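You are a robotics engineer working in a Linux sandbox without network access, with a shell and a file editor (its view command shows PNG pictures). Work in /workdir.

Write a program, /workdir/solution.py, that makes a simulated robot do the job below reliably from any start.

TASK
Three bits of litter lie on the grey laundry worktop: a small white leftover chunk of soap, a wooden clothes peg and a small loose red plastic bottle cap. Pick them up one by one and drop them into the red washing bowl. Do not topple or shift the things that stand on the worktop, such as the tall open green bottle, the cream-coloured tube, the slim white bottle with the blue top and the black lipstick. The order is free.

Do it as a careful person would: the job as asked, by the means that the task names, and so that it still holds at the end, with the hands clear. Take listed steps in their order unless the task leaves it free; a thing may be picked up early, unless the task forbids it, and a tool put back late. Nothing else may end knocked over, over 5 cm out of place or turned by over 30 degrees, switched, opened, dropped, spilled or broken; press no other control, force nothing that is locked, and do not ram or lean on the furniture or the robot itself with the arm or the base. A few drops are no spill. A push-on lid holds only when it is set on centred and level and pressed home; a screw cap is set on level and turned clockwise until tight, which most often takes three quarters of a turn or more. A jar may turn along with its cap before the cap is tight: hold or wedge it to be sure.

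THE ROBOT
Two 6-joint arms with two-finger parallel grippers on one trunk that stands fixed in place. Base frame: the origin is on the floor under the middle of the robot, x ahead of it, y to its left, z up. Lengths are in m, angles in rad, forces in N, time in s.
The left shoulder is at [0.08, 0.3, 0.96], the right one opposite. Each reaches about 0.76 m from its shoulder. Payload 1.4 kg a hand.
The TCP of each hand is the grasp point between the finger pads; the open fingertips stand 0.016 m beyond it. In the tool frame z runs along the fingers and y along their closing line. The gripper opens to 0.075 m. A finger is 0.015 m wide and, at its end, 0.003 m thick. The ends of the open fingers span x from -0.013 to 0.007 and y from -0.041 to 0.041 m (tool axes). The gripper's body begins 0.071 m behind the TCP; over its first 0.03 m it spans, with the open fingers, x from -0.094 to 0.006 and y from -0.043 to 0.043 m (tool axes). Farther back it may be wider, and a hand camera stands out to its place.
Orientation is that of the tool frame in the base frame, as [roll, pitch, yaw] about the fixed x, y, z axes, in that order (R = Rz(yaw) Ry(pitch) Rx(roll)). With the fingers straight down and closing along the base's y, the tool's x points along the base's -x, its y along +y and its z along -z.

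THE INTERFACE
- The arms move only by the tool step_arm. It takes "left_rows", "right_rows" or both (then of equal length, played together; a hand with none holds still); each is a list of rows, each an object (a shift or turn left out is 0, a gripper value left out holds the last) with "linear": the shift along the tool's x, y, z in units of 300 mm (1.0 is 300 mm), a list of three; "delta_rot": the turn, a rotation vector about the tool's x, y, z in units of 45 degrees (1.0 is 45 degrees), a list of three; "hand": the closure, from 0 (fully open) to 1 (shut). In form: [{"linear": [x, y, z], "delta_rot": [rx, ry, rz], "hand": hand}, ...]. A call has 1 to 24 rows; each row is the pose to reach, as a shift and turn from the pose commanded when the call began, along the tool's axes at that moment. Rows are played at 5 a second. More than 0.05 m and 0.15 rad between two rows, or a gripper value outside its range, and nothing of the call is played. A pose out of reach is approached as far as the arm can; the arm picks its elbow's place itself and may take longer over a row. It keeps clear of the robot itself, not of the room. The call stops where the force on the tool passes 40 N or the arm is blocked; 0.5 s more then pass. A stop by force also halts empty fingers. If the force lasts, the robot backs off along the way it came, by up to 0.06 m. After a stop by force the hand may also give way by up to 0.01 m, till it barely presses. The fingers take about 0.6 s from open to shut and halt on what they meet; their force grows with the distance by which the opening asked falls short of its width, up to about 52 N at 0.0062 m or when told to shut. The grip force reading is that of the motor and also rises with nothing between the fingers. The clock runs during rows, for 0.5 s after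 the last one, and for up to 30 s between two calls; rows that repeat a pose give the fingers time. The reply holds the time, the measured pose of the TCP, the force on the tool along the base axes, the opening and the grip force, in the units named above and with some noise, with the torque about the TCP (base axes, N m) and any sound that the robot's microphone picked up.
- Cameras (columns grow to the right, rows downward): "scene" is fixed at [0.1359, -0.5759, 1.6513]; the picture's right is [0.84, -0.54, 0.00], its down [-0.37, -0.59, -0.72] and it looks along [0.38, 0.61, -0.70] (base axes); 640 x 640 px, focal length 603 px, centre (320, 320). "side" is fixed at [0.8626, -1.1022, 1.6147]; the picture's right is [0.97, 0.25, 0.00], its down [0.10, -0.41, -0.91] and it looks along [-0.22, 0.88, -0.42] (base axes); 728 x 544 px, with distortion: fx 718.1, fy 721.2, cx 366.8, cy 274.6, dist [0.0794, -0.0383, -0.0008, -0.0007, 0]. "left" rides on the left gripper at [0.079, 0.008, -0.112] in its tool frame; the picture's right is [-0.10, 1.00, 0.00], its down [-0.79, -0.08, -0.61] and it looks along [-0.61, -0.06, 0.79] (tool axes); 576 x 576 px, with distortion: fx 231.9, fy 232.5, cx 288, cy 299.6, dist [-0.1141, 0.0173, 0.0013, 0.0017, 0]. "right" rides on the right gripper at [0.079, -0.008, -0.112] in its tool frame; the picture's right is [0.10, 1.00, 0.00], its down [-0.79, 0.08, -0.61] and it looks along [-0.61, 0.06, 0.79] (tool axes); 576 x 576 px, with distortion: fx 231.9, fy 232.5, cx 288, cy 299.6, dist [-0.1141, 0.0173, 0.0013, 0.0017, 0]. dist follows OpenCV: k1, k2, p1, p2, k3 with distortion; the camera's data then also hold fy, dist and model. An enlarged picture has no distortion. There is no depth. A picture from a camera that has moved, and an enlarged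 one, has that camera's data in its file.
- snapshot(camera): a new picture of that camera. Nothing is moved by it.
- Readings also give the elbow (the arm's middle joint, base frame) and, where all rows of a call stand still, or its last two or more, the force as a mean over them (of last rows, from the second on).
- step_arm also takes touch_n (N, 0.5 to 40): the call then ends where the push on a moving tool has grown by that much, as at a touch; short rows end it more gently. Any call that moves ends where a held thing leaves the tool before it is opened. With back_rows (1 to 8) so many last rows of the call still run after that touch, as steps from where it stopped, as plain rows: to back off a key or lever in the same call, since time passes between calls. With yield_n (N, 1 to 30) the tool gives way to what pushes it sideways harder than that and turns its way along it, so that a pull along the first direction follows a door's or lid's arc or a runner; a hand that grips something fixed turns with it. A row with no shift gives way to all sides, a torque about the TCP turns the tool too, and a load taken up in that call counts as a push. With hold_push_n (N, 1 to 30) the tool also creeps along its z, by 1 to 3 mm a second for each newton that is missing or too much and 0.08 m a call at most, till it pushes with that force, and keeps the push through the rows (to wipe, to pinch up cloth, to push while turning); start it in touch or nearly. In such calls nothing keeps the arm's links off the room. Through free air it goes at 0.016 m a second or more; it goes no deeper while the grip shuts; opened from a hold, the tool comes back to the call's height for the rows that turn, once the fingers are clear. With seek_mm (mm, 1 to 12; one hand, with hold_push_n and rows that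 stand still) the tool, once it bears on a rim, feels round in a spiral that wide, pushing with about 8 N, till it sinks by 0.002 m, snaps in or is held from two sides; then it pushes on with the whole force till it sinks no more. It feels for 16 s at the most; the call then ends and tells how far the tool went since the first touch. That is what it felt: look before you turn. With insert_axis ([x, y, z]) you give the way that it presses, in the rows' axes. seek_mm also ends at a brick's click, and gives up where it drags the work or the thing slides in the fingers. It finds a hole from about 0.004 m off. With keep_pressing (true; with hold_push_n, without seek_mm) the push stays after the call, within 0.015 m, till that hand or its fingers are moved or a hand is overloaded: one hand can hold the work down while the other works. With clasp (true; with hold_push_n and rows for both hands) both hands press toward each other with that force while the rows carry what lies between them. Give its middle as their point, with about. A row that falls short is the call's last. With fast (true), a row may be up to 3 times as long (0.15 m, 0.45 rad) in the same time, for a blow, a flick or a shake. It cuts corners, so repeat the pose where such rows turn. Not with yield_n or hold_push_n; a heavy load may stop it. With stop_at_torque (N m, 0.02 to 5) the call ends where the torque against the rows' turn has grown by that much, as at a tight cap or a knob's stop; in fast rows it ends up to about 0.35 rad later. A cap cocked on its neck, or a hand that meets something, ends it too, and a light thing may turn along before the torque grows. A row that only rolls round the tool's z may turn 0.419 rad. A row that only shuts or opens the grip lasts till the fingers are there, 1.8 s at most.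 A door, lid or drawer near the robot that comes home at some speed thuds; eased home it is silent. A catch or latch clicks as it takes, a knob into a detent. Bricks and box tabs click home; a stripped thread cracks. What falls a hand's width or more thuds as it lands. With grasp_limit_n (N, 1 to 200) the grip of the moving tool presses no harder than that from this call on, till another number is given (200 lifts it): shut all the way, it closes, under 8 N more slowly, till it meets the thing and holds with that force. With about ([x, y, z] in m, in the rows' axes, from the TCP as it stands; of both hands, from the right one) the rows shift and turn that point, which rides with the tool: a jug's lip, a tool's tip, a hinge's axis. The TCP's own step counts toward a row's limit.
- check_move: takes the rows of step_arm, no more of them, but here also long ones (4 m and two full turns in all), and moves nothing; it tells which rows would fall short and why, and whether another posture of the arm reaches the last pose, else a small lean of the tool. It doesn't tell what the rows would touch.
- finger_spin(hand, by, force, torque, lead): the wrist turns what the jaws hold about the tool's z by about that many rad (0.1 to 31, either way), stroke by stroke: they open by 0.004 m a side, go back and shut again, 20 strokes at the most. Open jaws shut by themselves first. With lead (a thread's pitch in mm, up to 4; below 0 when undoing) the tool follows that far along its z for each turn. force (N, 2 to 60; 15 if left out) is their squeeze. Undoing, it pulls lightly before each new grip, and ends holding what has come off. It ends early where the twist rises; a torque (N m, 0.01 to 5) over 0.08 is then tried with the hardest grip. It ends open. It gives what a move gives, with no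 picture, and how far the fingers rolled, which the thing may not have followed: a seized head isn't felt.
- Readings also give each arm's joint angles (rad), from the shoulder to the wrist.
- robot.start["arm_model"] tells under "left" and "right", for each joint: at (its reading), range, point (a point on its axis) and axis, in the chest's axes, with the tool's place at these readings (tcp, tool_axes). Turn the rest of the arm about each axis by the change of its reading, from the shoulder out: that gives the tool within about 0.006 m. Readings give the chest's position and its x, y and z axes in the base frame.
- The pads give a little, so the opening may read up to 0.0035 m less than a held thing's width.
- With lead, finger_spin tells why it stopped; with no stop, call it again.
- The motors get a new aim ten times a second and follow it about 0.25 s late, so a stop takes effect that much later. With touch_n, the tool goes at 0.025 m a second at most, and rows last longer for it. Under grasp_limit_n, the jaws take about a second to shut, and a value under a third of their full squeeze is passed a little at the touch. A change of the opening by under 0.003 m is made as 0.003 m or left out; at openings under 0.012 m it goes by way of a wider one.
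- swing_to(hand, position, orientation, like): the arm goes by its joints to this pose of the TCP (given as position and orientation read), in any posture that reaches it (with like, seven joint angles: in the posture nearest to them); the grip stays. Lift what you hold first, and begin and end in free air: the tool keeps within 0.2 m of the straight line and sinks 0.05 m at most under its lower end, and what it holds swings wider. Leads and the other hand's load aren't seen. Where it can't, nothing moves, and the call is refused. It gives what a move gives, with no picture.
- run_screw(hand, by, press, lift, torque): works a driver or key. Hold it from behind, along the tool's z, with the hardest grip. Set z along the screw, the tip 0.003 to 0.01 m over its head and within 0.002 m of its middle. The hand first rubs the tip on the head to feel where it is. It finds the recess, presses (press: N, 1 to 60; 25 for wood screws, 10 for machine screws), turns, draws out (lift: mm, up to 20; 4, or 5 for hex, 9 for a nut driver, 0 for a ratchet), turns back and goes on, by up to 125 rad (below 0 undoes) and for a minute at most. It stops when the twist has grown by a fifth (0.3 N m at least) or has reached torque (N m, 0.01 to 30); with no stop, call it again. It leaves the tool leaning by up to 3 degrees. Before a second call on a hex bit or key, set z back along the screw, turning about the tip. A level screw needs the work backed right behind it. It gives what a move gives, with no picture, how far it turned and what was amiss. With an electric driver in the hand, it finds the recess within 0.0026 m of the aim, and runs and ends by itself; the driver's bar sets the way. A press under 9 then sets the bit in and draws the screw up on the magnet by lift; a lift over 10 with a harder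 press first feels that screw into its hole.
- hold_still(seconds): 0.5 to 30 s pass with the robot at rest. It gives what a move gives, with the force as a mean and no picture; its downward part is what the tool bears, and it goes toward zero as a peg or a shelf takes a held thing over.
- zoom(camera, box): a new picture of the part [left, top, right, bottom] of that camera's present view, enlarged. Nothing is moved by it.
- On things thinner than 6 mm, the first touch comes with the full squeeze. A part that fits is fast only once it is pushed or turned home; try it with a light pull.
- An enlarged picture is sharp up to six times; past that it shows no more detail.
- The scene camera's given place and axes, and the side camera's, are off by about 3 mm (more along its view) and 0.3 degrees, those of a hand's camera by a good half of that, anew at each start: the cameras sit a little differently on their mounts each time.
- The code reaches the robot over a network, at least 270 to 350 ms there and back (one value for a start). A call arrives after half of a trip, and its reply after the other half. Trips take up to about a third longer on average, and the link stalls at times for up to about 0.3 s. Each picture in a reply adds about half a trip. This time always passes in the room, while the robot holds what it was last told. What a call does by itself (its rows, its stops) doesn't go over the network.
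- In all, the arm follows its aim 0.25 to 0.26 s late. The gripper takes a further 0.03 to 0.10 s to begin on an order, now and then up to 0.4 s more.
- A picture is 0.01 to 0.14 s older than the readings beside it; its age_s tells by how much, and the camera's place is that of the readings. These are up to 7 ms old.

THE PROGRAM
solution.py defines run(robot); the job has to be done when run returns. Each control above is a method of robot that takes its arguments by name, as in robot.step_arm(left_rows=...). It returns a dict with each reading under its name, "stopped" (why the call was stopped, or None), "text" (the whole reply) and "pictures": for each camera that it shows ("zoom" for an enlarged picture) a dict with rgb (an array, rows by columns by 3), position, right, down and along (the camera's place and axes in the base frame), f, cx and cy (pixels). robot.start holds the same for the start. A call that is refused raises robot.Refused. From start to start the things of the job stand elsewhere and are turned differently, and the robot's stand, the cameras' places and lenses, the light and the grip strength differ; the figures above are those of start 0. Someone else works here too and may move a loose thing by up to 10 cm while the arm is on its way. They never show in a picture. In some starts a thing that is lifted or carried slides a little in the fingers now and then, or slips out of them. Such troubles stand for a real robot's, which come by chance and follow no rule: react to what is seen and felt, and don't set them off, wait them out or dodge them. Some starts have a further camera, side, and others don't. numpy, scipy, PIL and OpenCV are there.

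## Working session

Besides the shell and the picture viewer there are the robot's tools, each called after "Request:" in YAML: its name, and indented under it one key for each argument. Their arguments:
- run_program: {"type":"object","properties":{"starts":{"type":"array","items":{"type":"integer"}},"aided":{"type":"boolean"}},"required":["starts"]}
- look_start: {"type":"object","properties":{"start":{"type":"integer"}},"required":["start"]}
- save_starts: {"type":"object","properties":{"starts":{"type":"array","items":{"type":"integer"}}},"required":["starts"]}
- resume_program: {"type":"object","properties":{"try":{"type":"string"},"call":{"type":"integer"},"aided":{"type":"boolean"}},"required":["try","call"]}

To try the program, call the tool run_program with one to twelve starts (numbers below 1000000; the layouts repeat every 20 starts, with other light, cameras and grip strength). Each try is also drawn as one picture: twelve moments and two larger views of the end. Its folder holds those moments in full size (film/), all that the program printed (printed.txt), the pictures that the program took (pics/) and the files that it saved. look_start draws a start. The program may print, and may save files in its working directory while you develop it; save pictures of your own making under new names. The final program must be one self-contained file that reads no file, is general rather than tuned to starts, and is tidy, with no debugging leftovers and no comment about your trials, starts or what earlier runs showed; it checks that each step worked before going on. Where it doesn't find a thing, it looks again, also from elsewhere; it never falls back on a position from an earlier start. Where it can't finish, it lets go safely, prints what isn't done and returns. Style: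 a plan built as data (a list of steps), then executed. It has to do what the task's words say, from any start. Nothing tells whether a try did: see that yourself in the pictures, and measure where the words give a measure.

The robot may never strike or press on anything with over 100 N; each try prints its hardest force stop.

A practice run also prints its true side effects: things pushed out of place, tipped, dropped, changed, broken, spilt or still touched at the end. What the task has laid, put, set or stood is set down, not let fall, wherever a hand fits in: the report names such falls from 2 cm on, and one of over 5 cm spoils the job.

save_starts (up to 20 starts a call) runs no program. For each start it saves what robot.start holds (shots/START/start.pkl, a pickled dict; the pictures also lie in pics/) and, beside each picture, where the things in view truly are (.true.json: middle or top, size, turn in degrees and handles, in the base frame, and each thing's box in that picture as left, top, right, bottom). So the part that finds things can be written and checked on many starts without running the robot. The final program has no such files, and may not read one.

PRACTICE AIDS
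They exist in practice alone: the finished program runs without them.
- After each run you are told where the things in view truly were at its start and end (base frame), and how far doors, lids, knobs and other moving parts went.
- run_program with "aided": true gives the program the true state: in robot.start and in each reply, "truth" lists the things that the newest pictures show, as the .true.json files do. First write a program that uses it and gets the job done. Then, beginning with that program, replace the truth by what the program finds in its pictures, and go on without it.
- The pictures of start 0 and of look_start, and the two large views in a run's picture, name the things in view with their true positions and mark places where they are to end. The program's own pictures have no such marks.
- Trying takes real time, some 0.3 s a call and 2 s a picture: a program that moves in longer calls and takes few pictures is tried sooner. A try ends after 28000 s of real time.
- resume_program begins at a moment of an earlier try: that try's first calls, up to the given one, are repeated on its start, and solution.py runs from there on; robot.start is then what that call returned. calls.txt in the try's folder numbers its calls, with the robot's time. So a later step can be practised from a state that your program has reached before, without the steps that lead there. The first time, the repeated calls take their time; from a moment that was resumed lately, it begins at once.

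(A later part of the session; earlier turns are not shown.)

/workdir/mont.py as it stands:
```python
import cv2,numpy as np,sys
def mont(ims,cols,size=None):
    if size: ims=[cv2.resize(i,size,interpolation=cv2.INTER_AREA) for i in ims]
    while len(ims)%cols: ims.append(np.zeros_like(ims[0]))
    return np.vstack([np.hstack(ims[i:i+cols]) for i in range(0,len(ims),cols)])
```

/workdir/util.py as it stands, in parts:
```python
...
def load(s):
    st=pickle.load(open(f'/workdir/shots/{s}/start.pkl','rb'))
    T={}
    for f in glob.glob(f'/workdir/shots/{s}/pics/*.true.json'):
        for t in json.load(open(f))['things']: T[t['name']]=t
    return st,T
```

Request:
run_program:
  starts: [0]
  aided: true

```text
start 0: the program ran to its end; ended at 25 s after 25 calls; force stops 0; side effects: none; picture: runs/004_start0/film.png
truly, at the start (base frame, m): bar of soap middle [0.604, -0.114, 0.918], turned -161.0 degrees; washing bowl middle [0.73, 0.058, 0.95], turned -180.0 degrees; clothes peg middle [0.555, 0.006, 0.915], turned -157.0 degrees; lid middle [0.57, 0.198, 0.924], turned 180.0 degrees; hand cream tube middle [0.535, -0.265, 0.997], turned 50.0 degrees; conditioner bottle middle [0.623, -0.245, 0.981], turned -97.0 degrees; lipstick middle [0.59, 0.358, 0.935], turned 180.0 degrees; lipstick cap middle [0.59, 0.358, 0.96], turned 180.0 degrees; washing machine start button middle [0.532, 0.424, 0.76], slid to -0.0 (shut 0.0, open 0.002); tumble dryer water tank middle [0.606, 0.261, 0.768], slid to 0.0 (shut 0.0, open 0.2); scrubbing brush middle [0.558, 0.503, 0.952], turned -90.0 degrees; tumble dryer program dial middle [0.524, 0.078, 0.776], turned to -0.0 degrees (shut 0.0, open 315.0); tumble dryer start button middle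 [0.532, -0.182, 0.76], slid to -0.0 (shut 0.0, open 0.002); washing machine power button middle [0.532, 0.529, 0.76], slid to -0.0 (shut 0.0, open 0.002); tumble dryer power button middle [0.532, -0.077, 0.76], slid to -0.0 (shut 0.0, open 0.002); conditioner flip lid middle [0.623, -0.245, 1.057], turned to -0.0 degrees (shut 0.0, open 150.0)
truly, at the end (base frame, m): bar of soap middle [0.604, -0.114, 0.918], turned -161.0 degrees; washing bowl middle [0.73, 0.058, 0.95], turned -180.0 degrees; clothes peg middle [0.555, 0.006, 0.915], turned -157.0 degrees; lid middle [0.57, 0.198, 0.924], turned 180.0 degrees; hand cream tube middle [0.535, -0.265, 0.997], turned 50.0 degrees; conditioner bottle middle [0.623, -0.245, 0.981], turned -97.0 degrees; lipstick middle [0.59, 0.358, 0.935], turned 180.0 degrees; tumble dryer program dial middle [0.524, 0.078, 0.776], turned to -0.0 degrees (shut 0.0, open 315.0); tumble dryer water tank middle [0.606, 0.261, 0.768], slid to 0.0 (shut 0.0, open 0.2); toilet cleaner bottle middle [0.734, 0.283, 1.041], turned -50.0 degrees; lipstick cap middle [0.59, 0.358, 0.96], turned 180.0 degrees; tumble dryer start button middle [0.532, -0.182, 0.76], slid to -0.0 (shut 0.0, open 0.002); conditioner flip lid middle [0.623, -0.245, 1.057], turned to -0.0 degrees (shut 0.0, open 150.0); water jug middle [0.888, -0.095, 0.973], turned -90.0 degrees; washing machine start button middle [0.532, 0.424, 0.76], slid to -0.0 (shut 0.0, open 0.002); spray bottle middle [0.988, 0.058, 1.045], turned -90.0 degrees
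truly, parts that move: washing machine start button slides from 0 (shut) to 2 (open) mm: -0 at the start, -0 to -0 on the way, -0 at the end; tumble dryer water tank slides from 0 (shut) to 200 (open) mm: 0 at the start, 0 to 0 on the way, 0 at the end; tumble dryer program dial turns from 0 (shut) to 315 (open) degrees: -0 at the start, -0 to -0 on the way, -0 at the end; tumble dryer start button slides from 0 (shut) to 2 (open) mm: -0 at the start, -0 to -0 on the way, -0 at the end; washing machine power button slides from 0 (shut) to 2 (open) mm: -0 at the start, -0 to -0 on the way, -0 at the end; tumble dryer power button slides from 0 (shut) to 2 (open) mm: -0 at the start, -0 to -0 on the way, -0 at the end; conditioner flip lid turns from 0 (shut) to 150 (open) degrees: -0 at the start, -0 to -0 on the way, -0 at the end; laundry liquid pump slides from 0 (shut) to 30 (open) mm: -0 at the start, -0 to -0 on the way, -0 at the end
deg [ 0.4  1.2 -0.5] F [-12.5, 6.6, -4.7] gap 0.0751 0.1
snap t None stopped None ['left']
zl t None stopped None ['zoom']
go left t 13.9 stopped None []
   cmd [0.55 0.08 0.96] err mm [ 25.1  -7.7 -40.4] deg [-0.2 -1.1 -0.2] F [0.9, 0.3, 2.3] gap 0.038 0.1
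hold t 15.7 stopped None []
snap t None stopped None ['left']
go left t 17.2 stopped None []
   cmd [0.552 0.08  0.96 ] err mm [ 24.1  -5.9 -42.7] deg [ 0.1 -0.9 -0.1] F [-7.3, 3.5, -0.1] gap 0.0 40.2
go left t 18.2 stopped None []
   cmd [0.554 0.08  0.96 ] err mm [ 23.4  -6.6 -42.9] deg [ 0.1 -0.8 -0.1] F [-6.9, 2.8, 0.0] gap 0.0 39.9
go left t 19.2 stopped None []
   cmd [0.554 0.083 0.96 ] err mm [ 24.6  -8.2 -42.9] deg [ 0.1 -0.8 -0. ] F [-6.5, 3.3, -0.3] gap 0.0 40.3
go left t 20.3 stopped None []
   cmd [0.554 0.086 0.96 ] err mm [ 24.7 -10.8 -42.9] deg [ 0.  -0.9 -0.1] F [1.8, -1.2, 2.7] gap 0.0 39.6
go left t 21.3 stopped None []
   cmd [0.554 0.08  0.96 ] err mm [ 24.3  -6.9 -42.7] deg [ 0.  -0.8 -0.3] F [-7.5, 4.8, -1.2] gap 0.0 39.8
go left t 22.3 stopped None []
   cmd [0.554 0.08  0.956] err mm [ 25.5  -7.4 -38.1] deg [-0.1 -1.2 -0.3] F [0.6, 0.5, 2.4] gap 0.0 40.4
snap t None stopped None ['left']
zs t None stopped None ['zoom']
go left t 24.5 stopped stopped in row 2 (left hand): the force on the tool changed by as much as was asked; the commanded pose now lies on the row's line, as far along as the tool got []
   cmd [0.554 0.08  0.905] err mm [25.1 -7.3 12.4] deg [-0.1 -1.  -0.3] F [-6.8, 3.0, -1.9] gap 0.0 40.0
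time_s: 24.5
left_position: [0.5791, 0.0727, 0.9174]
left_orientation: [3.135, 0.628, 2.784]
left_contact_force: [-6.8, 3.0, -1.9]
left_moment: [-0.09, -0.08, -0.01]
left_finger_gap: 0.0
left_grasp_force: 40.0
left_joint angles: [0.422, 0.799, 0.0, 1.037, 0.679, 1.616, 0.052]
left_elbow: [0.2509, 0.2142, 1.1441]
right_position: [0.2857, -0.2991, 1.0325]
right_orientation: [3.138, -0.005, -3.138]
right_contact_force: [-0.3, -0.9, -0.8]
right_moment: [0.0, 0.01, -0.02]
right_finger_gap: 0.0751
right_grasp_force: 0.1
right_joint angles: [0.002, 0.012, 0.0, 1.606, 1.529, 1.567, -0.002]
right_elbow: [0.0828, -0.3001, 1.2238]
left joints allow a turn about the tool's z of: [2.094, -1.92]
chest position: [0.0002, -0.0001, 0.9599]
chest axes: [[1.0, 0.0, 0.0], [0.0, 1.0, 0.0], [0.0, 0.0, 1.0]]
stopped in row 2 (left hand): the force on the tool changed by as much as was asked; the commanded pose now lies on the row's line, as far along as the tool got
snap t None stopped None ['left']
```

```bash
cd /workdir; ls runs/004_start0 runs/004_start0/pics; head -60 runs/004_start0/printed.txt; cat runs/004_start0/calls.txt | cut -c1-200 | head -8
```

```text
runs/004_start0:
calls.txt
film
film.png
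log.pkl
pics
printed.txt
solution.py

runs/004_start0/pics:
000_left.json
000_left.png
000_right.json
000_right.png
000_scene.json
000_scene.png
000_side.json
000_side.png
001_zoom.json
001_zoom.png
002_zoom.json
002_zoom.png
006_scene.json
006_scene.png
007_zoom.json
007_zoom.png
008_zoom.json
008_zoom.png
010_left.json
010_left.png
013_left.json
013_left.png
014_zoom.json
014_zoom.png
017_left.json
017_left.png
026_left.json
026_left.png
027_zoom.json
027_zoom.png
029_left.json
029_left.png
start t 0.0 stopped None ['scene', 'right', 'left', 'side']
zs t None stopped None ['zoom']
zs t None stopped None ['zoom']
go left t 3.0 stopped None []
   cmd [0.3  0.33 1.08] err mm [ 23.8  -8.1 -53.6] deg [0.4 0.6 0.2] F [-0.9, 0.4, -1.6] gap 0.0751 0.1
time_s: 3.0
left_position: [0.3238, 0.3219, 1.0264]
left_orientation: [3.135, -0.01, -3.138]
left_contact_force: [-0.9, 0.4, -1.6]
left_moment: [0.02, -0.01, 0.02]
left_finger_gap: 0.0751
left_grasp_force: 0.1
left_joint angles: [-0.066, 0.164, 0.0, 1.464, 1.524, 1.58, -0.065]
left_elbow: [0.1229, 0.304, 1.22]
left hand out of reach, approached as far as the arm can: row 7 (row 7: joint 4 at its end (1 is at the shoulder); short by 0.029 m and 0.0 rad)
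right_position: [0.3055, -0.2983, 0.8842]
right_orientation: [3.134, 0.0, -3.133]
right_contact_force: [0.3, 1.2, 0.3]
right_moment: [0.01, 0.0, 0.01]
right_finger_gap: 0.0751
right_grasp_force: 0.0
right_joint angles: [0.003, 0.14, 0.0, 2.066, 0.935, 1.564, -0.003]
right_elbow: [0.1172, -0.2999, 1.2209]
left joints allow a turn about the tool's z of: [2.094, -2.269]
chest position: [0.0002, -0.0001, 0.9599]
chest axes: [[1.0, 0.0, 0.0], [0.0, 1.0, 0.0], [0.0, 0.0, 1.0]]
go right t 5.2 stopped None []
   cmd [ 0.28 -0.3   1.08] err mm [  5.    1.2 -48.5] deg [0.4 0.5 0.4] F [-4.0, 0.1, -4.0] gap 0.0751 0.1
snap t None stopped None ['scene']
z3 t None stopped None ['zoom']
2.67 times; it has an f, cx and cy of its own
{'position': array([ 0.1359, -0.5759,  1.6513]), 'right': array([ 0.8447, -0.5353,  0.    ]), 'down': array([-0.3726, -0.5878, -0.7181]), 'along': array([ 0.3844,  0.6065, -0.696 ]), 'f': 1608.9, 'cx': 213.3, 'cy': 320.0, 'age_s': 0.031} (640, 640, 3)
z6 t None stopped None ['zoom']
go left t 9.3 stopped None []
   cmd [0.53 0.2  1.1 ] err mm [ 20.8  -6.7 -51.9] deg [ 0.2  1.2 -0.2] F [-1.5, 1.1, 0.5] gap 0.0751 0.1
snap t None stopped None ['left']
go left t 11.8 stopped None []
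   cmd [0.55 0.08 1.  ] err mm [ 18.9  -4.7 -54.9] deg [ 0.4  1.2 -0.5] F [-12.5, 6.6, -4.7] gap 0.0751 0.1
snap t None stopped None ['left']
zl t None stopped None ['zoom']
go left t 13.9 stopped None []
   cmd [0.55 0.08 0.96] err mm [ 25.1  -7.7 -40.4] deg [-0.2 -1.1 -0.2] F [0.9, 0.3, 2.3] gap 0.038 0.1
hold t 15.7 stopped None []
snap t None stopped None ['left']
go left t 17.2 stopped None []
   cmd [0.552 0.08  0.96 ] err mm [ 24.1  -5.9 -42.7] deg [ 0.1 -0.9 -0.1] F [-7.3, 3.5, -0.1] gap 0.0 40.2
go left t 18.2 stopped None []
   cmd [0.554 0.08  0.96 ] err mm [ 23.4  -6.6 -42.9] deg [ 0.1 -0.8 -0.1] F [-6.9, 2.8, 0.0] gap 0.0 39.9
go left t 19.2 stopped None []
   cmd [0.554 0.083 0.96 ] err mm [ 24.6  -8.2 -42.9] deg [ 0.1 -0.8 -0. ] F [-6.5, 3.3, -0.3] gap 0.0 40.3
go left t 20.3 stopped None []
   cmd [0.554 0.086 0.96 ] err mm [ 24.7 -10.8 -42.9] deg [ 0.  -0.9 -0.1] F [1.8, -1.2, 2.7] gap 0.0 39.6
go left t 21.3 stopped None []
   cmd [0.554 0.08  0.96 ] err mm [ 24.3  -6.9 -42.7] deg [ 0.  -0.8 -0.3] F [-7.5, 4.8, -1.2] gap 0.0 39.8
go left t 22.3 stopped None []
   cmd [0.554 0.08  0.956] err mm [ 25.5  -7.4 -38.1] deg [-0.1 -1.2 -0.3] F [0.6, 0.5, 2.4] gap 0.0 40.4
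snap t None stopped None ['left']
zs t None stopped None ['zoom']
go left t 24.5 stopped stopped in row 2 (left hand): the force on the tool changed by as much as was asked; the commanded pose now lies on the row's line, as far along as the tool got []
   cmd [0.554 0.08  0.905] err mm [25.1 -7.3 12.4] deg [-0.1 -1.  -0.3] F [-6.8, 3.0, -1.9] gap 0.0 40.0
1 0.2 s zoom
2 0.7 s zoom
3 3.0 s step_arm
4 5.2 s step_arm
5 5.5 s snapshot
6 5.9 s zoom
7 6.4 s zoom
8 9.3 s step_arm
```

```bash
cd /workdir; python3 -c "
from mont import *
P='runs/004_start0/pics/'
ims=[cv2.imread(P+n+'.png') for n in ['001_zoom','002_zoom','007_zoom','027_zoom']]
cv2.imwrite('/tmp/a.png',mont(ims,2,(600,600)))
ims=[cv2.imread(P+n+'.png') for n in ['010_left','013_left','017_left','026_left']]
cv2.imwrite('/tmp/b.png',mont(ims,2))
"
```

```text
(no output)
```

View /tmp/a.png

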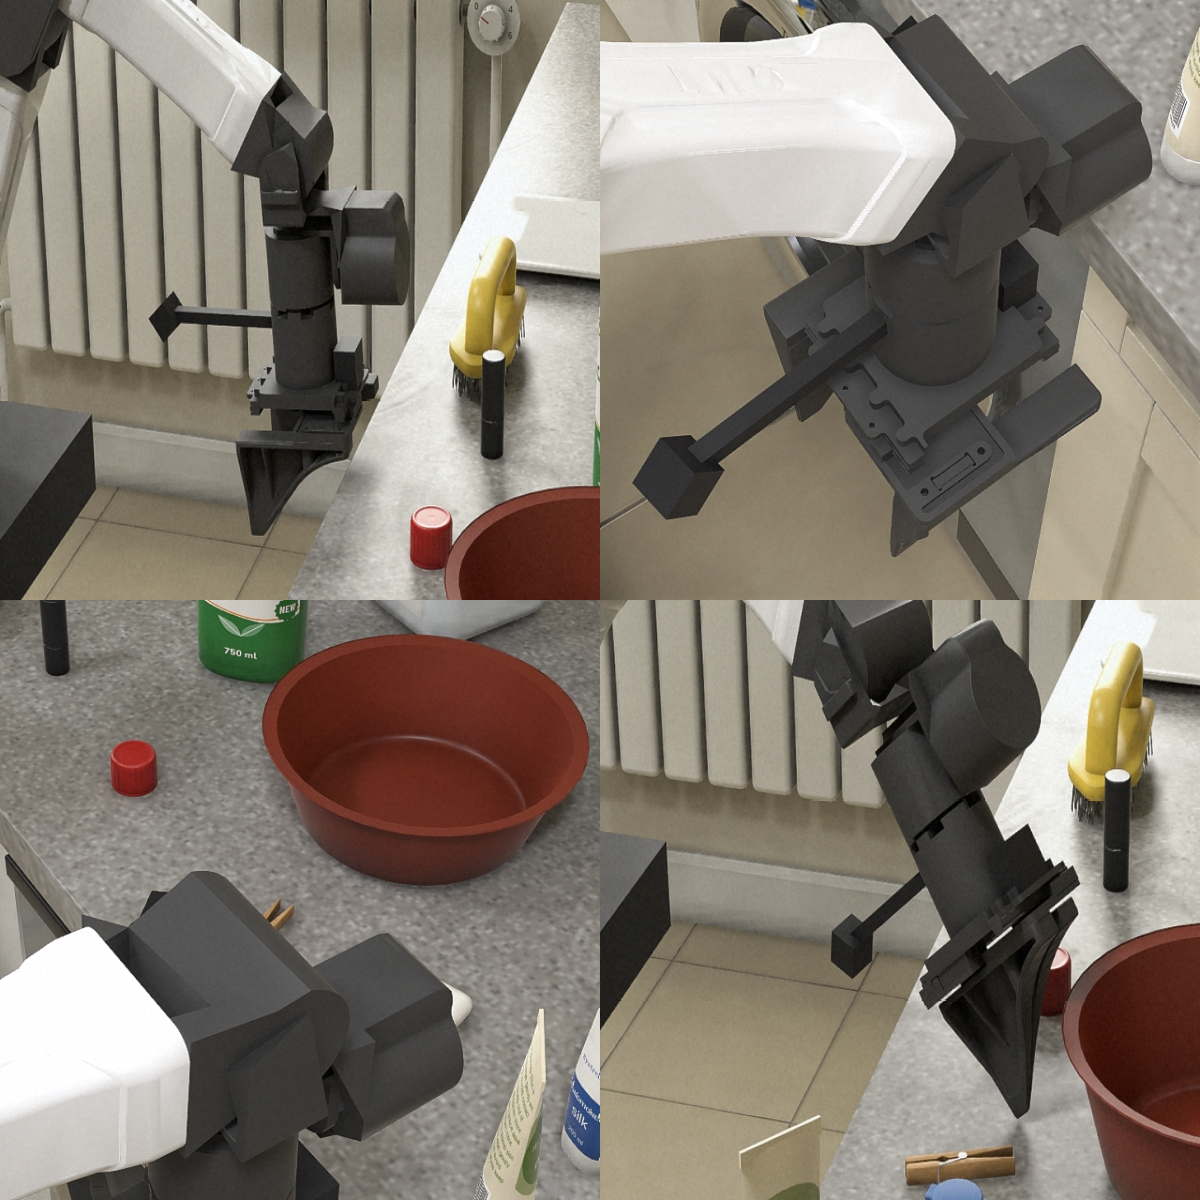

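View /tmp/b.png

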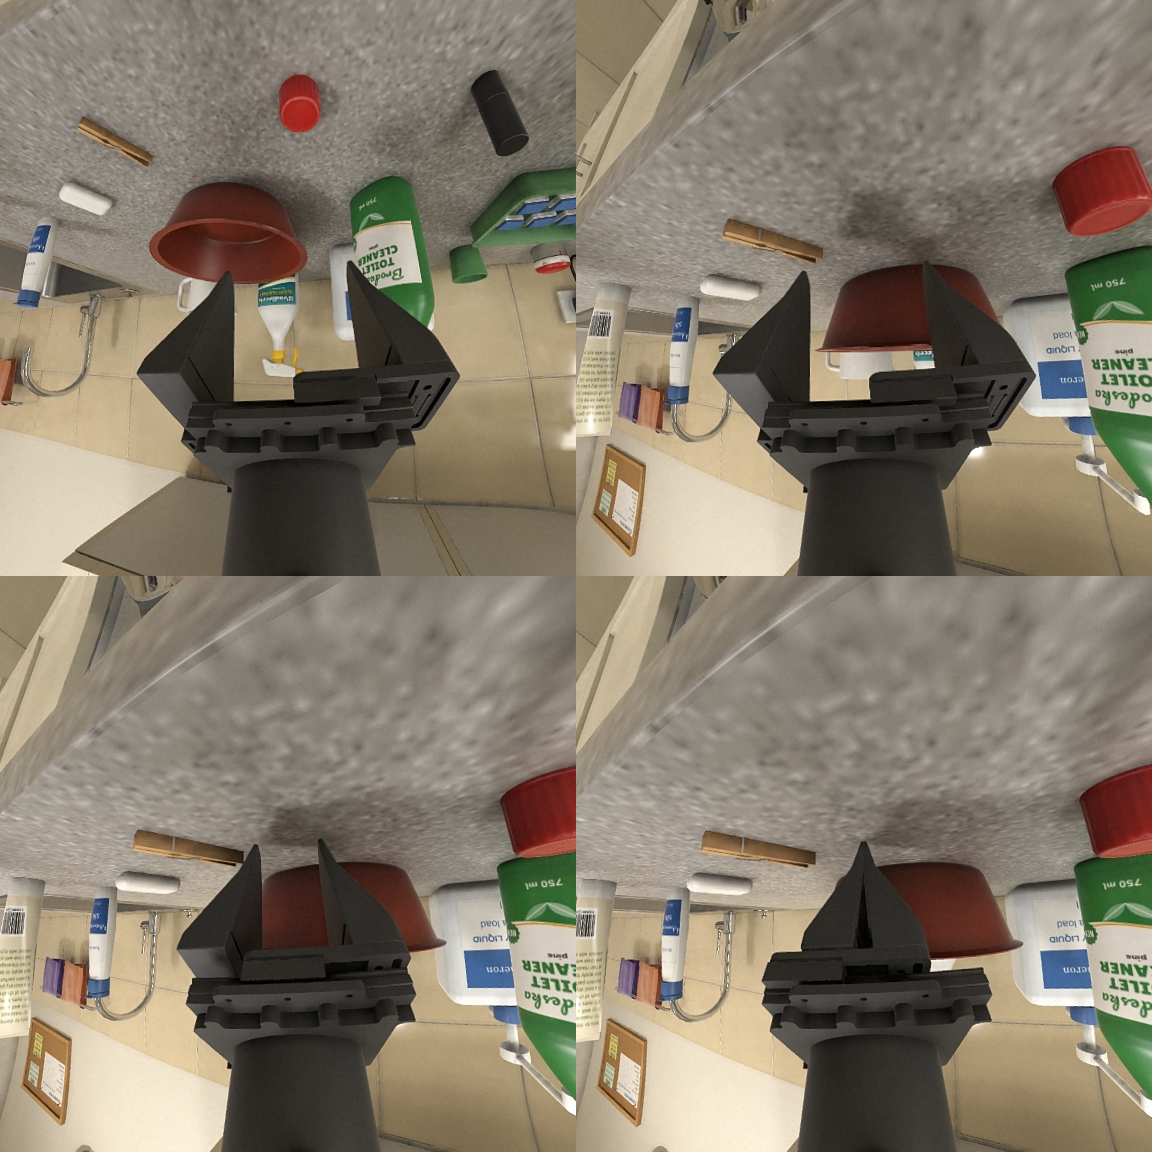

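```bash
cd /workdir; cat > t_reg.py <<'E'
import numpy as np, cv2, pickle, time, sys
from scipy.spatial.transform import Rotation as Rot
from scipy.optimize import least_squares
TOP=0.91
class Cam:
    def __init__(s,p):
        s.rgb=p['rgb']; s.p=np.array(p['position'],float)
        s.R=Rot.from_matrix(np.array([p['right'],p['down'],p['along']],float).T).as_matrix()
        s.f=np.array([p['f'],p.get('fy',p['f'])]); s.c=np.array([p['cx'],p['cy']])-0.5
        s.d=np.array(p.get('dist',[0]*5),float)
    def project(s,P):
        q=(P-s.p)@s.R; z=np.maximum(q[...,2],1e-4); x=q[...,0]/z; y=q[...,1]/z; r2=np.minimum(x*x+y*y,9)
        k1,k2,p1,p2,k3=s.d; g=1+r2*(k1+r2*(k2+r2*k3))
        return np.stack([x*g+2*p1*x*y+p2*(r2+2*x*x), y*g+p1*(r2+2*y*y)+2*p2*x*y],-1)*s.f+s.c
def grid(x0,y0,nx,ny,res):
    X,Y=np.meshgrid(x0+res*np.arange(nx),y0+res*np.arange(ny),indexing='ij'); return np.stack([X,Y,np.full_like(X,TOP)],-1)
def ortho(cam,G):
    uv=cam.project(G).astype(np.float32); g=cv2.cvtColor(cam.rgb,cv2.COLOR_RGB2GRAY).astype(np.float32)
    h,w=g.shape
    ok=(uv[...,0]>1)&(uv[...,0]<w-2)&(uv[...,1]>1)&(uv[...,1]<h-2)
    return cv2.remap(g,uv[...,0],uv[...,1],cv2.INTER_LINEAR,borderMode=cv2.BORDER_REPLICATE),ok
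def band(g):
    b=cv2.GaussianBlur(g,(0,0),1.0)-cv2.GaussianBlur(g,(0,0),3.5)
    return b/np.sqrt(cv2.GaussianBlur(b*b,(0,0),4)+0.5)
def matches(cam,G,ref,reach,half=14,step=12):
    g,ok=ortho(cam,G); b=band(g)
    ok&=(np.linalg.norm(G[...,:2]-cam.p[:2],axis=-1)<2.2*(cam.p[2]-TOP))
    ok=cv2.erode(ok.astype(np.uint8),np.ones((2*half+1,)*2,np.uint8))>0
    out=[]; m=half+reach
    for i in range(m,b.shape[0]-m,step):
        for j in range(m,b.shape[1]-m,step):
            if not ok[i,j]: continue
            sc=cv2.matchTemplate(ref[i-m:i+m+1,j-m:j+m+1],b[i-half:i+half+1,j-half:j+half+1],cv2.TM_CCOEFF_NORMED)
            _,v,_,(dj,di)=cv2.minMaxLoc(sc)
            if v>0.4 and 0<di<2*reach and 0<dj<2*reach:
                si=0.5*(sc[di-1,dj]-sc[di+1,dj])/(sc[di-1,dj]-2*v+sc[di+1,dj]); sj=0.5*(sc[di,dj-1]-sc[di,dj+1])/(sc[di,dj-1]-2*v+sc[di,dj+1])
                out.append([*G[i,j,:2],*(G[i,j,:2]+0.001*np.array([di+si-reach,dj+sj-reach])),v])
    return np.array(out),b,ok.sum()/step**2
if __name__=='__main__':
    log=pickle.load(open('runs/004_start0/log.pkl','rb'))
    G=grid(0.40,-0.2,400,600,0.001)
    for name,ref in(('plain',Cam(log[0][1]['pictures']['scene'])),('zoom',Cam([r for t,r,c in log if t=='z3'][0]['pictures']['zoom']))):
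      rb=band(ortho(ref,G)[0]); last=None
      for t,r,c in log[1:]:
        if 'left_position' in r: last=r
        if t=='snap' and 'left' in r['pictures']:
            cam=Cam(r['pictures']['left']); p0,R0=cam.p.copy(),cam.R.copy(); t0=time.time(); info=[]
            for reach in(25,10,4):
                M,b,n=matches(cam,G,rb,reach)
                if len(M)<6: info.append(len(M)); break
                H,inl=cv2.findHomography(M[:,:2]*1000,M[:,2:4]*1000,cv2.RANSAC,2.0); M2=M[inl.ravel()>0]
                rays=(np.c_[M2[:,:2],np.full(len(M2),TOP)]-cam.p)
                def res(x):
                    d=Rot.from_rotvec(x[:3]).apply(rays); p=cam.p+x[3:]
                    return ((p+d*((TOP-p[2])/d[:,2:]))[:,:2]-M2[:,2:4]).ravel()*1000
                o=least_squares(res,np.zeros(6),loss='soft_l1'); cam.R=Rot.from_rotvec(o.x[:3]).as_matrix()@cam.R; cam.p=cam.p+o.x[3:]
                info.append((int(n),len(M),len(M2),round(float(np.median(M2[:,4])),2),round(float(o.fun.std()),2)))
            D=cam.R@R0.T; tcp=np.array(last['left_position']); true=cam.p+D@(tcp-p0)
            print(name,info,'rot',np.degrees(Rot.from_matrix(D).as_rotvec()).round(2),'dtcp',((true-tcp)*1000).round(1),'tcp',true.round(4),round(time.time()-t0,2))
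E
python3 t_reg.py
```

```text
plain [(1096, 104, 10, 0.46, 7.69), (1002, 25, 12, 0.46, 2.01), (1061, 6, 4, 0.51, 0.49)] rot [-9.69  3.57 -0.49] dtcp [19.6 11.8  2.2] tcp [0.5704 0.2051 1.0503] 0.7
plain [(194, 170, 151, 0.66, 0.44), (179, 175, 170, 0.94, 0.17), (178, 168, 168, 0.94, 0.18)] rot [-3.38 -3.06  0.36] dtcp [-4.8  4.3  8.6] tcp [0.5641 0.0796 0.9537] 0.2
plain [(53, 45, 42, 0.58, 0.35), (51, 52, 52, 0.96, 0.05), (50, 50, 50, 0.97, 0.05)] rot [-3.6  -3.31  0.24] dtcp [-3.8  4.5 11. ] tcp [0.5713 0.0769 0.9304] 0.14
plain [(49, 41, 40, 0.6, 0.33), (46, 46, 46, 0.96, 0.05), (45, 46, 46, 0.97, 0.04)] rot [-3.56 -3.36  0.26] dtcp [-4.1  4.1 10.5] tcp [0.5754 0.0767 0.9284] 0.12
plain [(49, 43, 40, 0.61, 0.34), (46, 46, 46, 0.96, 0.06), (45, 48, 48, 0.97, 0.04)] rot [-3.55 -3.33  0.28] dtcp [-3.9  4.5 10.4] tcp [0.5752 0.0772 0.9278] 0.11
zoom [(1096, 84, 9, 0.46, 8.88), (906, 21, 8, 0.43, 1.46), (954, 10, 7, 0.45, 1.76)] rot [ 2.05  1.51 -1.41] dtcp [ 24.  -13.6 -14.1] tcp [0.5748 0.1797 1.034 ] 0.64
zoom [(194, 110, 95, 0.66, 0.44), (173, 100, 91, 0.96, 0.18), (176, 89, 89, 0.96, 0.15)] rot [-3.48 -3.11  0.4 ] dtcp [-4.7  4.3  8.6] tcp [0.5642 0.0796 0.9537] 0.21
zoom [(53, 31, 28, 0.64, 0.39), (46, 28, 26, 0.95, 0.1), (49, 30, 30, 0.96, 0.11)] rot [-3.45 -3.53  0.47] dtcp [-3.1  4.6 10.7] tcp [0.572  0.077  0.9301] 0.13
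zoom [(49, 27, 26, 0.68, 0.35), (41, 28, 26, 0.95, 0.1), (43, 27, 27, 0.97, 0.05)] rot [-3.47 -3.51  0.41] dtcp [-3.7  4.2 10.4] tcp [0.5758 0.0768 0.9283] 0.13
zoom [(49, 27, 26, 0.69, 0.31), (41, 27, 25, 0.95, 0.07), (43, 27, 27, 0.97, 0.05)] rot [-3.42 -3.45  0.43] dtcp [-3.5  4.6 10.2] tcp [0.5756 0.0773 0.9276] 0.12
```

```bash
cd /workdir; mkdir -p src; cat > kin.py <<'E'
import numpy as np
from scipy.spatial.transform import Rotation
BASES = {"left": np.array([0.06, 0.3, 0.96]), "right": np.array([0.06, -0.3, 0.96])}
SHOULDER, UPPER_ARM, FOREARM, WRIST_LINK = 0.02, 0.264, 0.2523, 0.074
WRIST_TO_TCP = np.array([0.044, 0.0, 0.1663])
# swing, shoulder, elbow (0 straight), wrist pitch, wrist side, roll
JOINT_LOW = np.array([-2.0, -1.0, 0.2, -1.45, -1.4, -1.95])
JOINT_HIGH = np.array([2.0, 1.9, 2.6, 1.70, 1.4, 1.95])
UP = np.array([0., 0., 1.])
def dot(a, b): return np.sum(a * b, axis=-1)
def arm_axes(swing):
    zero = np.zeros_like(swing)
    return np.stack([np.cos(swing), np.sin(swing), zero], -1), np.stack([-np.sin(swing), np.cos(swing), zero], -1)
def forward(hand, q):
    q = np.asarray(q, float)
    out, side = arm_axes(q[..., 0])
    pitch = np.cumsum(q[..., 1:4], axis=-1)[..., None]
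    links = np.sin(pitch) * out[..., None, :] + np.cos(pitch) * UP
    elbow = BASES[hand] + SHOULDER * out + UPPER_ARM * links[..., 0, :]
    knuckle = elbow + FOREARM * links[..., 1, :]
    wrist = knuckle + WRIST_LINK * links[..., 2, :]
    back = np.cross(side, links[..., 2, :])
    z = np.cos(q[..., 4:5]) * links[..., 2, :] + np.sin(q[..., 4:5]) * side
    x = np.cos(q[..., 5:6]) * back + np.sin(q[..., 5:6]) * np.cross(z, back)
    axes = np.stack([x, np.cross(z, x), z], -1)
    return wrist + axes @ WRIST_TO_TCP, axes, (elbow, knuckle, wrist, back)
def inverse(hand, tcp, axes):
    wrist = tcp - axes @ WRIST_TO_TCP - BASES[hand]
    swing = np.arctan2(wrist[..., 1], wrist[..., 0])
    out, side = arm_axes(swing)
    x, z = axes[..., 0], axes[..., 2]
    pitch = np.arctan2(dot(z, out), z[..., 2]) % (2 * np.pi)
    link = np.sin(pitch)[..., None] * out + np.cos(pitch)[..., None] * UP
    back = np.cross(side, link)
    knuckle = wrist - WRIST_LINK * link - SHOULDER * out
    bend = np.arccos(np.clip((dot(knuckle, knuckle) - UPPER_ARM ** 2 - FOREARM ** 2) / (2 * UPPER_ARM * FOREARM), -1, 1))
    shoulder = np.arctan2(dot(knuckle, out), knuckle[..., 2]) - np.arctan2(FOREARM * np.sin(bend), UPPER_ARM + FOREARM * np.cos(bend))
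    return np.stack([swing, shoulder, bend, pitch - shoulder - bend, np.arcsin(np.clip(dot(z, side), -1, 1)),
                     np.arctan2(dot(x, np.cross(z, back)), dot(x, back))], -1)
def within(q): return np.all((q >= JOINT_LOW) & (q <= JOINT_HIGH), axis=-1)
def tool_axes(heading, lean, bank=0.0):
    a = np.stack(np.broadcast_arrays(heading, bank, -np.asarray(lean)), -1).astype(float)
    return (Rotation.from_euler("ZXY", a.reshape(-1, 3)).as_matrix() * [-1, 1, -1]).reshape(a.shape[:-1] + (3, 3))
E
cat > t_reach.py <<'E'
from kin import *; from util import *
st,T=load(0)
for h in BASES:
    R=Rotation.from_euler('xyz',st[h+'_orientation']).as_matrix(); q=inverse(h,np.array(st[h+'_position']),R); print(q.round(3),st[h+'_joint angles'],forward(h,q)[0].round(4),np.abs(forward(h,q)[1]-R).max())
rad=np.radians
for s in range(20):
    st,T=load(s); line='%2d '%s; b=np.array(T['washing bowl']['centre'])
    for n in('bar of soap','clothes peg','lid'):
        c=np.array(T[n]['centre']); yaw=rad(T[n]['yaw'])
        for h in BASES:
            k=np.arange(4) if n=='bar of soap' else np.array([0,2]) if n=='clothes peg' else np.arange(0,4,1/9)
            K,D,L,B=[a.ravel() for a in np.meshgrid(k,rad(np.arange(-30,31,5)),rad(np.arange(-20,49,4)),rad(np.arange(-20,21,2.5)))]
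            R=tool_axes(yaw+K*np.pi/2+D,L,B); p=np.r_[c[:2],0.912]-R@np.array([0.003,0,0.016])
            q=inverse(h,p,R); ok=within(q)
            cost=(np.degrees(D)/12)**2+(np.degrees(B)/8)**2+(np.degrees(L)/35)**2+(K%2 if n=='bar of soap' else 0)
            if ok.any():
                i=np.where(ok)[0][cost[ok].argmin()]; line+=' %s%s k%d d%3.0f l%3.0f b%3.0f |'%(n.split()[-1][:3],h[0].upper(),K[i]%2 if n!='lid' else 0,*np.degrees([D[i],L[i],B[i]]))
    for h in BASES:
        d=b[:2]-BASES[h][:2]; a=np.arctan2(d[1],d[0]); u=d/np.linalg.norm(d)
        L=rad(np.arange(30,110,2.)); R=tool_axes(a,L); p=np.r_[b[:2]-0.06*u,1.025]-R@np.array([0,0,0.01]); ok=within(inverse(h,p,R))
        line+=' drop%s %s'%(h[0],int(round(np.degrees(L[ok][0]))) if ok.any() else '--')
    print(line)
for z in (1.08,1.12,1.16):
  for x in(0.36,0.40,0.44):
    L=rad(np.arange(0,80,2.)); R=tool_axes(rad(-15),L); ok=within(inverse('left',np.array([x,0.2,z]),R)); print(x,z,np.degrees(L[ok][[0,-1]]))
E
python3 t_reach.py
```

```text
[0.002 0.468 1.385 1.301 0.007 0.006] [-0.002, 0.468, 0.0, 1.625, 1.061, 1.578, -0.005] [0.3946 0.302  0.8856] 2.723515857283587e-16
[ 0.003  0.139  1.826  1.176  0.006 -0.004] [0.003, 0.14, 0.0, 2.066, 0.935, 1.566, -0.003] [ 0.3055 -0.2985  0.8842] 3.37603615853041e-16
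 0  soaL k1 d  0 l 48 b 20 | soaR k0 d  0 l 32 b  0 | pegL k0 d -5 l 36 b -2 | pegR k0 d  0 l 32 b  0 | lidL k0 d  0 l-12 b  0 | dropl 56 dropr 66
 1  soaR k0 d  5 l-16 b  0 | pegL k0 d 20 l 48 b  7 | pegR k0 d  0 l 28 b  0 | lidL k0 d  0 l 28 b  0 | dropl 66 dropr 80
 2  soaL k0 d  0 l 40 b  2 | soaR k0 d  0 l -4 b  0 | pegL k0 d  0 l 12 b  0 | lidL k0 d  0 l -4 b  2 | dropl 52 dropr 74
 3  soaR k0 d  0 l 28 b  0 | pegL k0 d-15 l-20 b 12 | pegR k0 d  0 l 20 b  0 | lidL k0 d  0 l-16 b  0 | lidR k0 d  0 l 48 b 20 | dropl 60 dropr 62
 4  soaL k1 d -5 l 48 b-20 | soaR k0 d  0 l  0 b  0 | pegL k0 d  0 l 16 b  2 | pegR k0 d-15 l 48 b-15 | lidL k0 d  0 l -8 b  0 | dropl 54 dropr 70
 5  soaL k1 d  0 l 44 b  0 | soaR k0 d  0 l 20 b  0 | pegL k0 d  0 l 28 b  0 | lidL k0 d  0 l 28 b  0 | dropl 66 dropr 80
 6  soaR k0 d  0 l 24 b  0 | pegL k0 d  0 l 44 b -2 | pegR k0 d  0 l 12 b  0 | lidL k0 d  0 l-16 b  0 | lidR k0 d  0 l 48 b 20 | dropl 60 dropr 62
 7  soaR k1 d  0 l 28 b  0 | pegL k0 d  0 l 32 b  2 | pegR k0 d  5 l-20 b -5 | lidL k0 d  0 l 32 b  0 | dropl 70 dropr 66
 8  soaR k0 d  0 l 28 b  0 | pegL k0 d-20 l 48 b-12 | pegR k0 d  0 l 32 b  0 | lidL k0 d  0 l-16 b  0 | lidR k0 d  0 l 48 b 18 | dropl 60 dropr 62
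 9  soaR k0 d  0 l 44 b  0 | pegL k0 d  0 l 44 b  0 | pegR k0 d  0 l  0 b  0 | lidL k0 d -5 l-20 b  2 | lidR k0 d  0 l 40 b  0 | dropl 68 dropr 56
10  soaL k0 d  0 l 44 b  0 | soaR k0 d -5 l -4 b  0 | pegL k0 d  0 l -8 b  0 | pegR k0 d  0 l 32 b  0 | lidL k0 d  0 l -4 b  2 | dropl 52 dropr 74
11  soaL k0 d  0 l 44 b  0 | soaR k0 d  0 l -8 b  0 | pegL k0 d  0 l 28 b  0 | pegR k0 d  0 l-12 b -2 | lidL k0 d  0 l-16 b  0 | lidR k0 d  0 l 48 b 20 | dropl 60 dropr 62
12  soaR k0 d  5 l-16 b -5 | pegL k0 d  0 l-12 b  0 | pegR k0 d  0 l 20 b  0 | lidL k0 d  0 l 28 b  0 | lidR k0 d  0 l 48 b 20 | dropl 70 dropr 66
13  soaR k0 d  0 l-12 b  0 | pegL k0 d -5 l-20 b  5 | pegR k0 d  0 l 36 b  0 | lidL k0 d  0 l-16 b  0 | dropl 58 dropr 62
14  soaR k0 d  5 l 44 b  2 | pegL k0 d  0 l 28 b  0 | pegR k0 d 10 l-12 b-12 | lidL k0 d  0 l 32 b  0 | dropl 72 dropr 68
15  soaR k0 d  0 l 12 b  0 | pegL k0 d-15 l 48 b -7 | pegR k0 d  0 l 20 b  0 | lidL k0 d  0 l-12 b  0 | dropl 58 dropr 66
16  soaR k0 d  0 l 28 b -2 | pegL k0 d-10 l 48 b-20 | pegR k0 d  0 l 12 b  0 | lidL k0 d  0 l-20 b  2 | lidR k0 d  0 l 44 b  0 | dropl 66 dropr 56
17  soaR k0 d  0 l 20 b  0 | pegL k0 d  0 l -8 b  2 | pegR k0 d  0 l 28 b  0 | lidL k0 d  0 l-16 b  0 | lidR k0 d  0 l 48 b 18 | dropl 60 dropr 62
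18  soaR k0 d  0 l 48 b  2 | pegL k0 d  0 l 32 b  0 | pegR k0 d 10 l-20 b -5 | lidL k0 d  0 l 28 b  0 | dropl 66 dropr 82
19  soaL k0 d  0 l 48 b  0 | soaR k0 d  5 l 48 b  2 | pegL k0 d  0 l 32 b  0 | pegR k0 d  0 l 44 b  2 | lidL k0 d  0 l 32 b  0 | dropl 68 dropr --
0.36 1.08 [18. 78.]
0.4 1.08 [20. 78.]
0.44 1.08 [22. 78.]
0.36 1.12 [26. 78.]
0.4 1.12 [26. 78.]
0.44 1.12 [28. 78.]
0.36 1.16 [34. 78.]
0.4 1.16 [34. 78.]
0.44 1.16 [36. 78.]
```

```bash
cd /workdir; (cat kin.py; cat <<'E'
import pickle
rad=np.radians
def run(robot):
    log=[]; last=[robot.start]
    def keep(tag,r):
        log.append((tag,r))
        if 'left_position' in r: last[0]=r
        if r.get('stopped') or 'reach' in r['text']: print(tag,r['stopped'],[l for l in r['text'].split('\n') if 'reach' in l])
    def pose(h): return np.array(last[0][h+'_position']), Rotation.from_euler('xyz',last[0][h+'_orientation']).as_matrix()
    def go(goals,**kw):
        rows={}
        q0={h:inverse(h,*pose(h)) for h in goals}
        n=int(max(np.abs(goals[h]-q0[h]).max() for h in goals)/0.07)+2
        t=np.linspace(0,1,n+1)[1:]
        for a in range(0,n,24):
            for h in goals:
                pa,Ra,_=forward(h,q0[h]+(t[a-1] if a else 0)*(goals[h]-q0[h]))
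                P,R,_=forward(h,q0[h]+t[a:a+24,None]*(goals[h]-q0[h]))
                rows[h+'_rows']=[dict(linear=list(Ra.T@(p-pa)/0.3),delta_rot=list(Rotation.from_matrix(Ra.T@r).as_rotvec()/(np.pi/4))) for p,r in zip(P,R)]
            keep('go',robot.step_arm(**rows,**kw))
        for h in goals:
            p,R,_=forward(h,goals[h]); pm,Rm=pose(h)
            print(h,p.round(3),'err',((pm-p)*1000).round(1),np.degrees(Rotation.from_matrix(Rm@R.T).as_rotvec()).round(1),last[0][h+'_contact_force'],last[0]['time_s'])
    S={'left':1,'right':-1}
    keep('start',robot.start)
    go({h:inverse(h,np.array([0.27,0.3*s,0.90]),tool_axes(0,0)) for h,s in S.items()})
    go({h:inverse(h,np.array([0.19,0.50*s,0.95]),tool_axes(s*1.0,0)) for h,s in S.items()})
    keep('park',robot.snapshot(camera='scene')); keep('park',robot.snapshot(camera='side'))
    go({h:inverse(h,np.array([0.30,0.3*s,1.1]),tool_axes(0,rad(30))) for h,s in S.items()})
    go({h:inverse(h,np.array([0.45,0.2*s,1.16]),tool_axes(-s*0.15,rad(36))) for h,s in S.items()})
    for h in S: keep('survey',robot.snapshot(camera=h))
    go({'right':inverse('right',np.array([0.30,-0.3,1.1]),tool_axes(0,rad(30)))})
    T={t['name']:t for t in robot.start['truth']}
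    c=np.array(T['lid']['centre'])
    for dz,lean,hd in((0.12,36,-0.3),(0.05,36,-0.3),(0.06,30,0.3),(0.06,45,-0.8)):
        q=inverse('left',c+[-0.02,0,dz],tool_axes(hd,rad(lean)))
        if within(q): go({'left':q}); keep('hover',robot.snapshot(camera='left'))
    keep('busy',robot.snapshot(camera='scene'))
    pickle.dump(log,open('log.pkl','wb'))
E
) > solution.py
```

```text
(no output)
```

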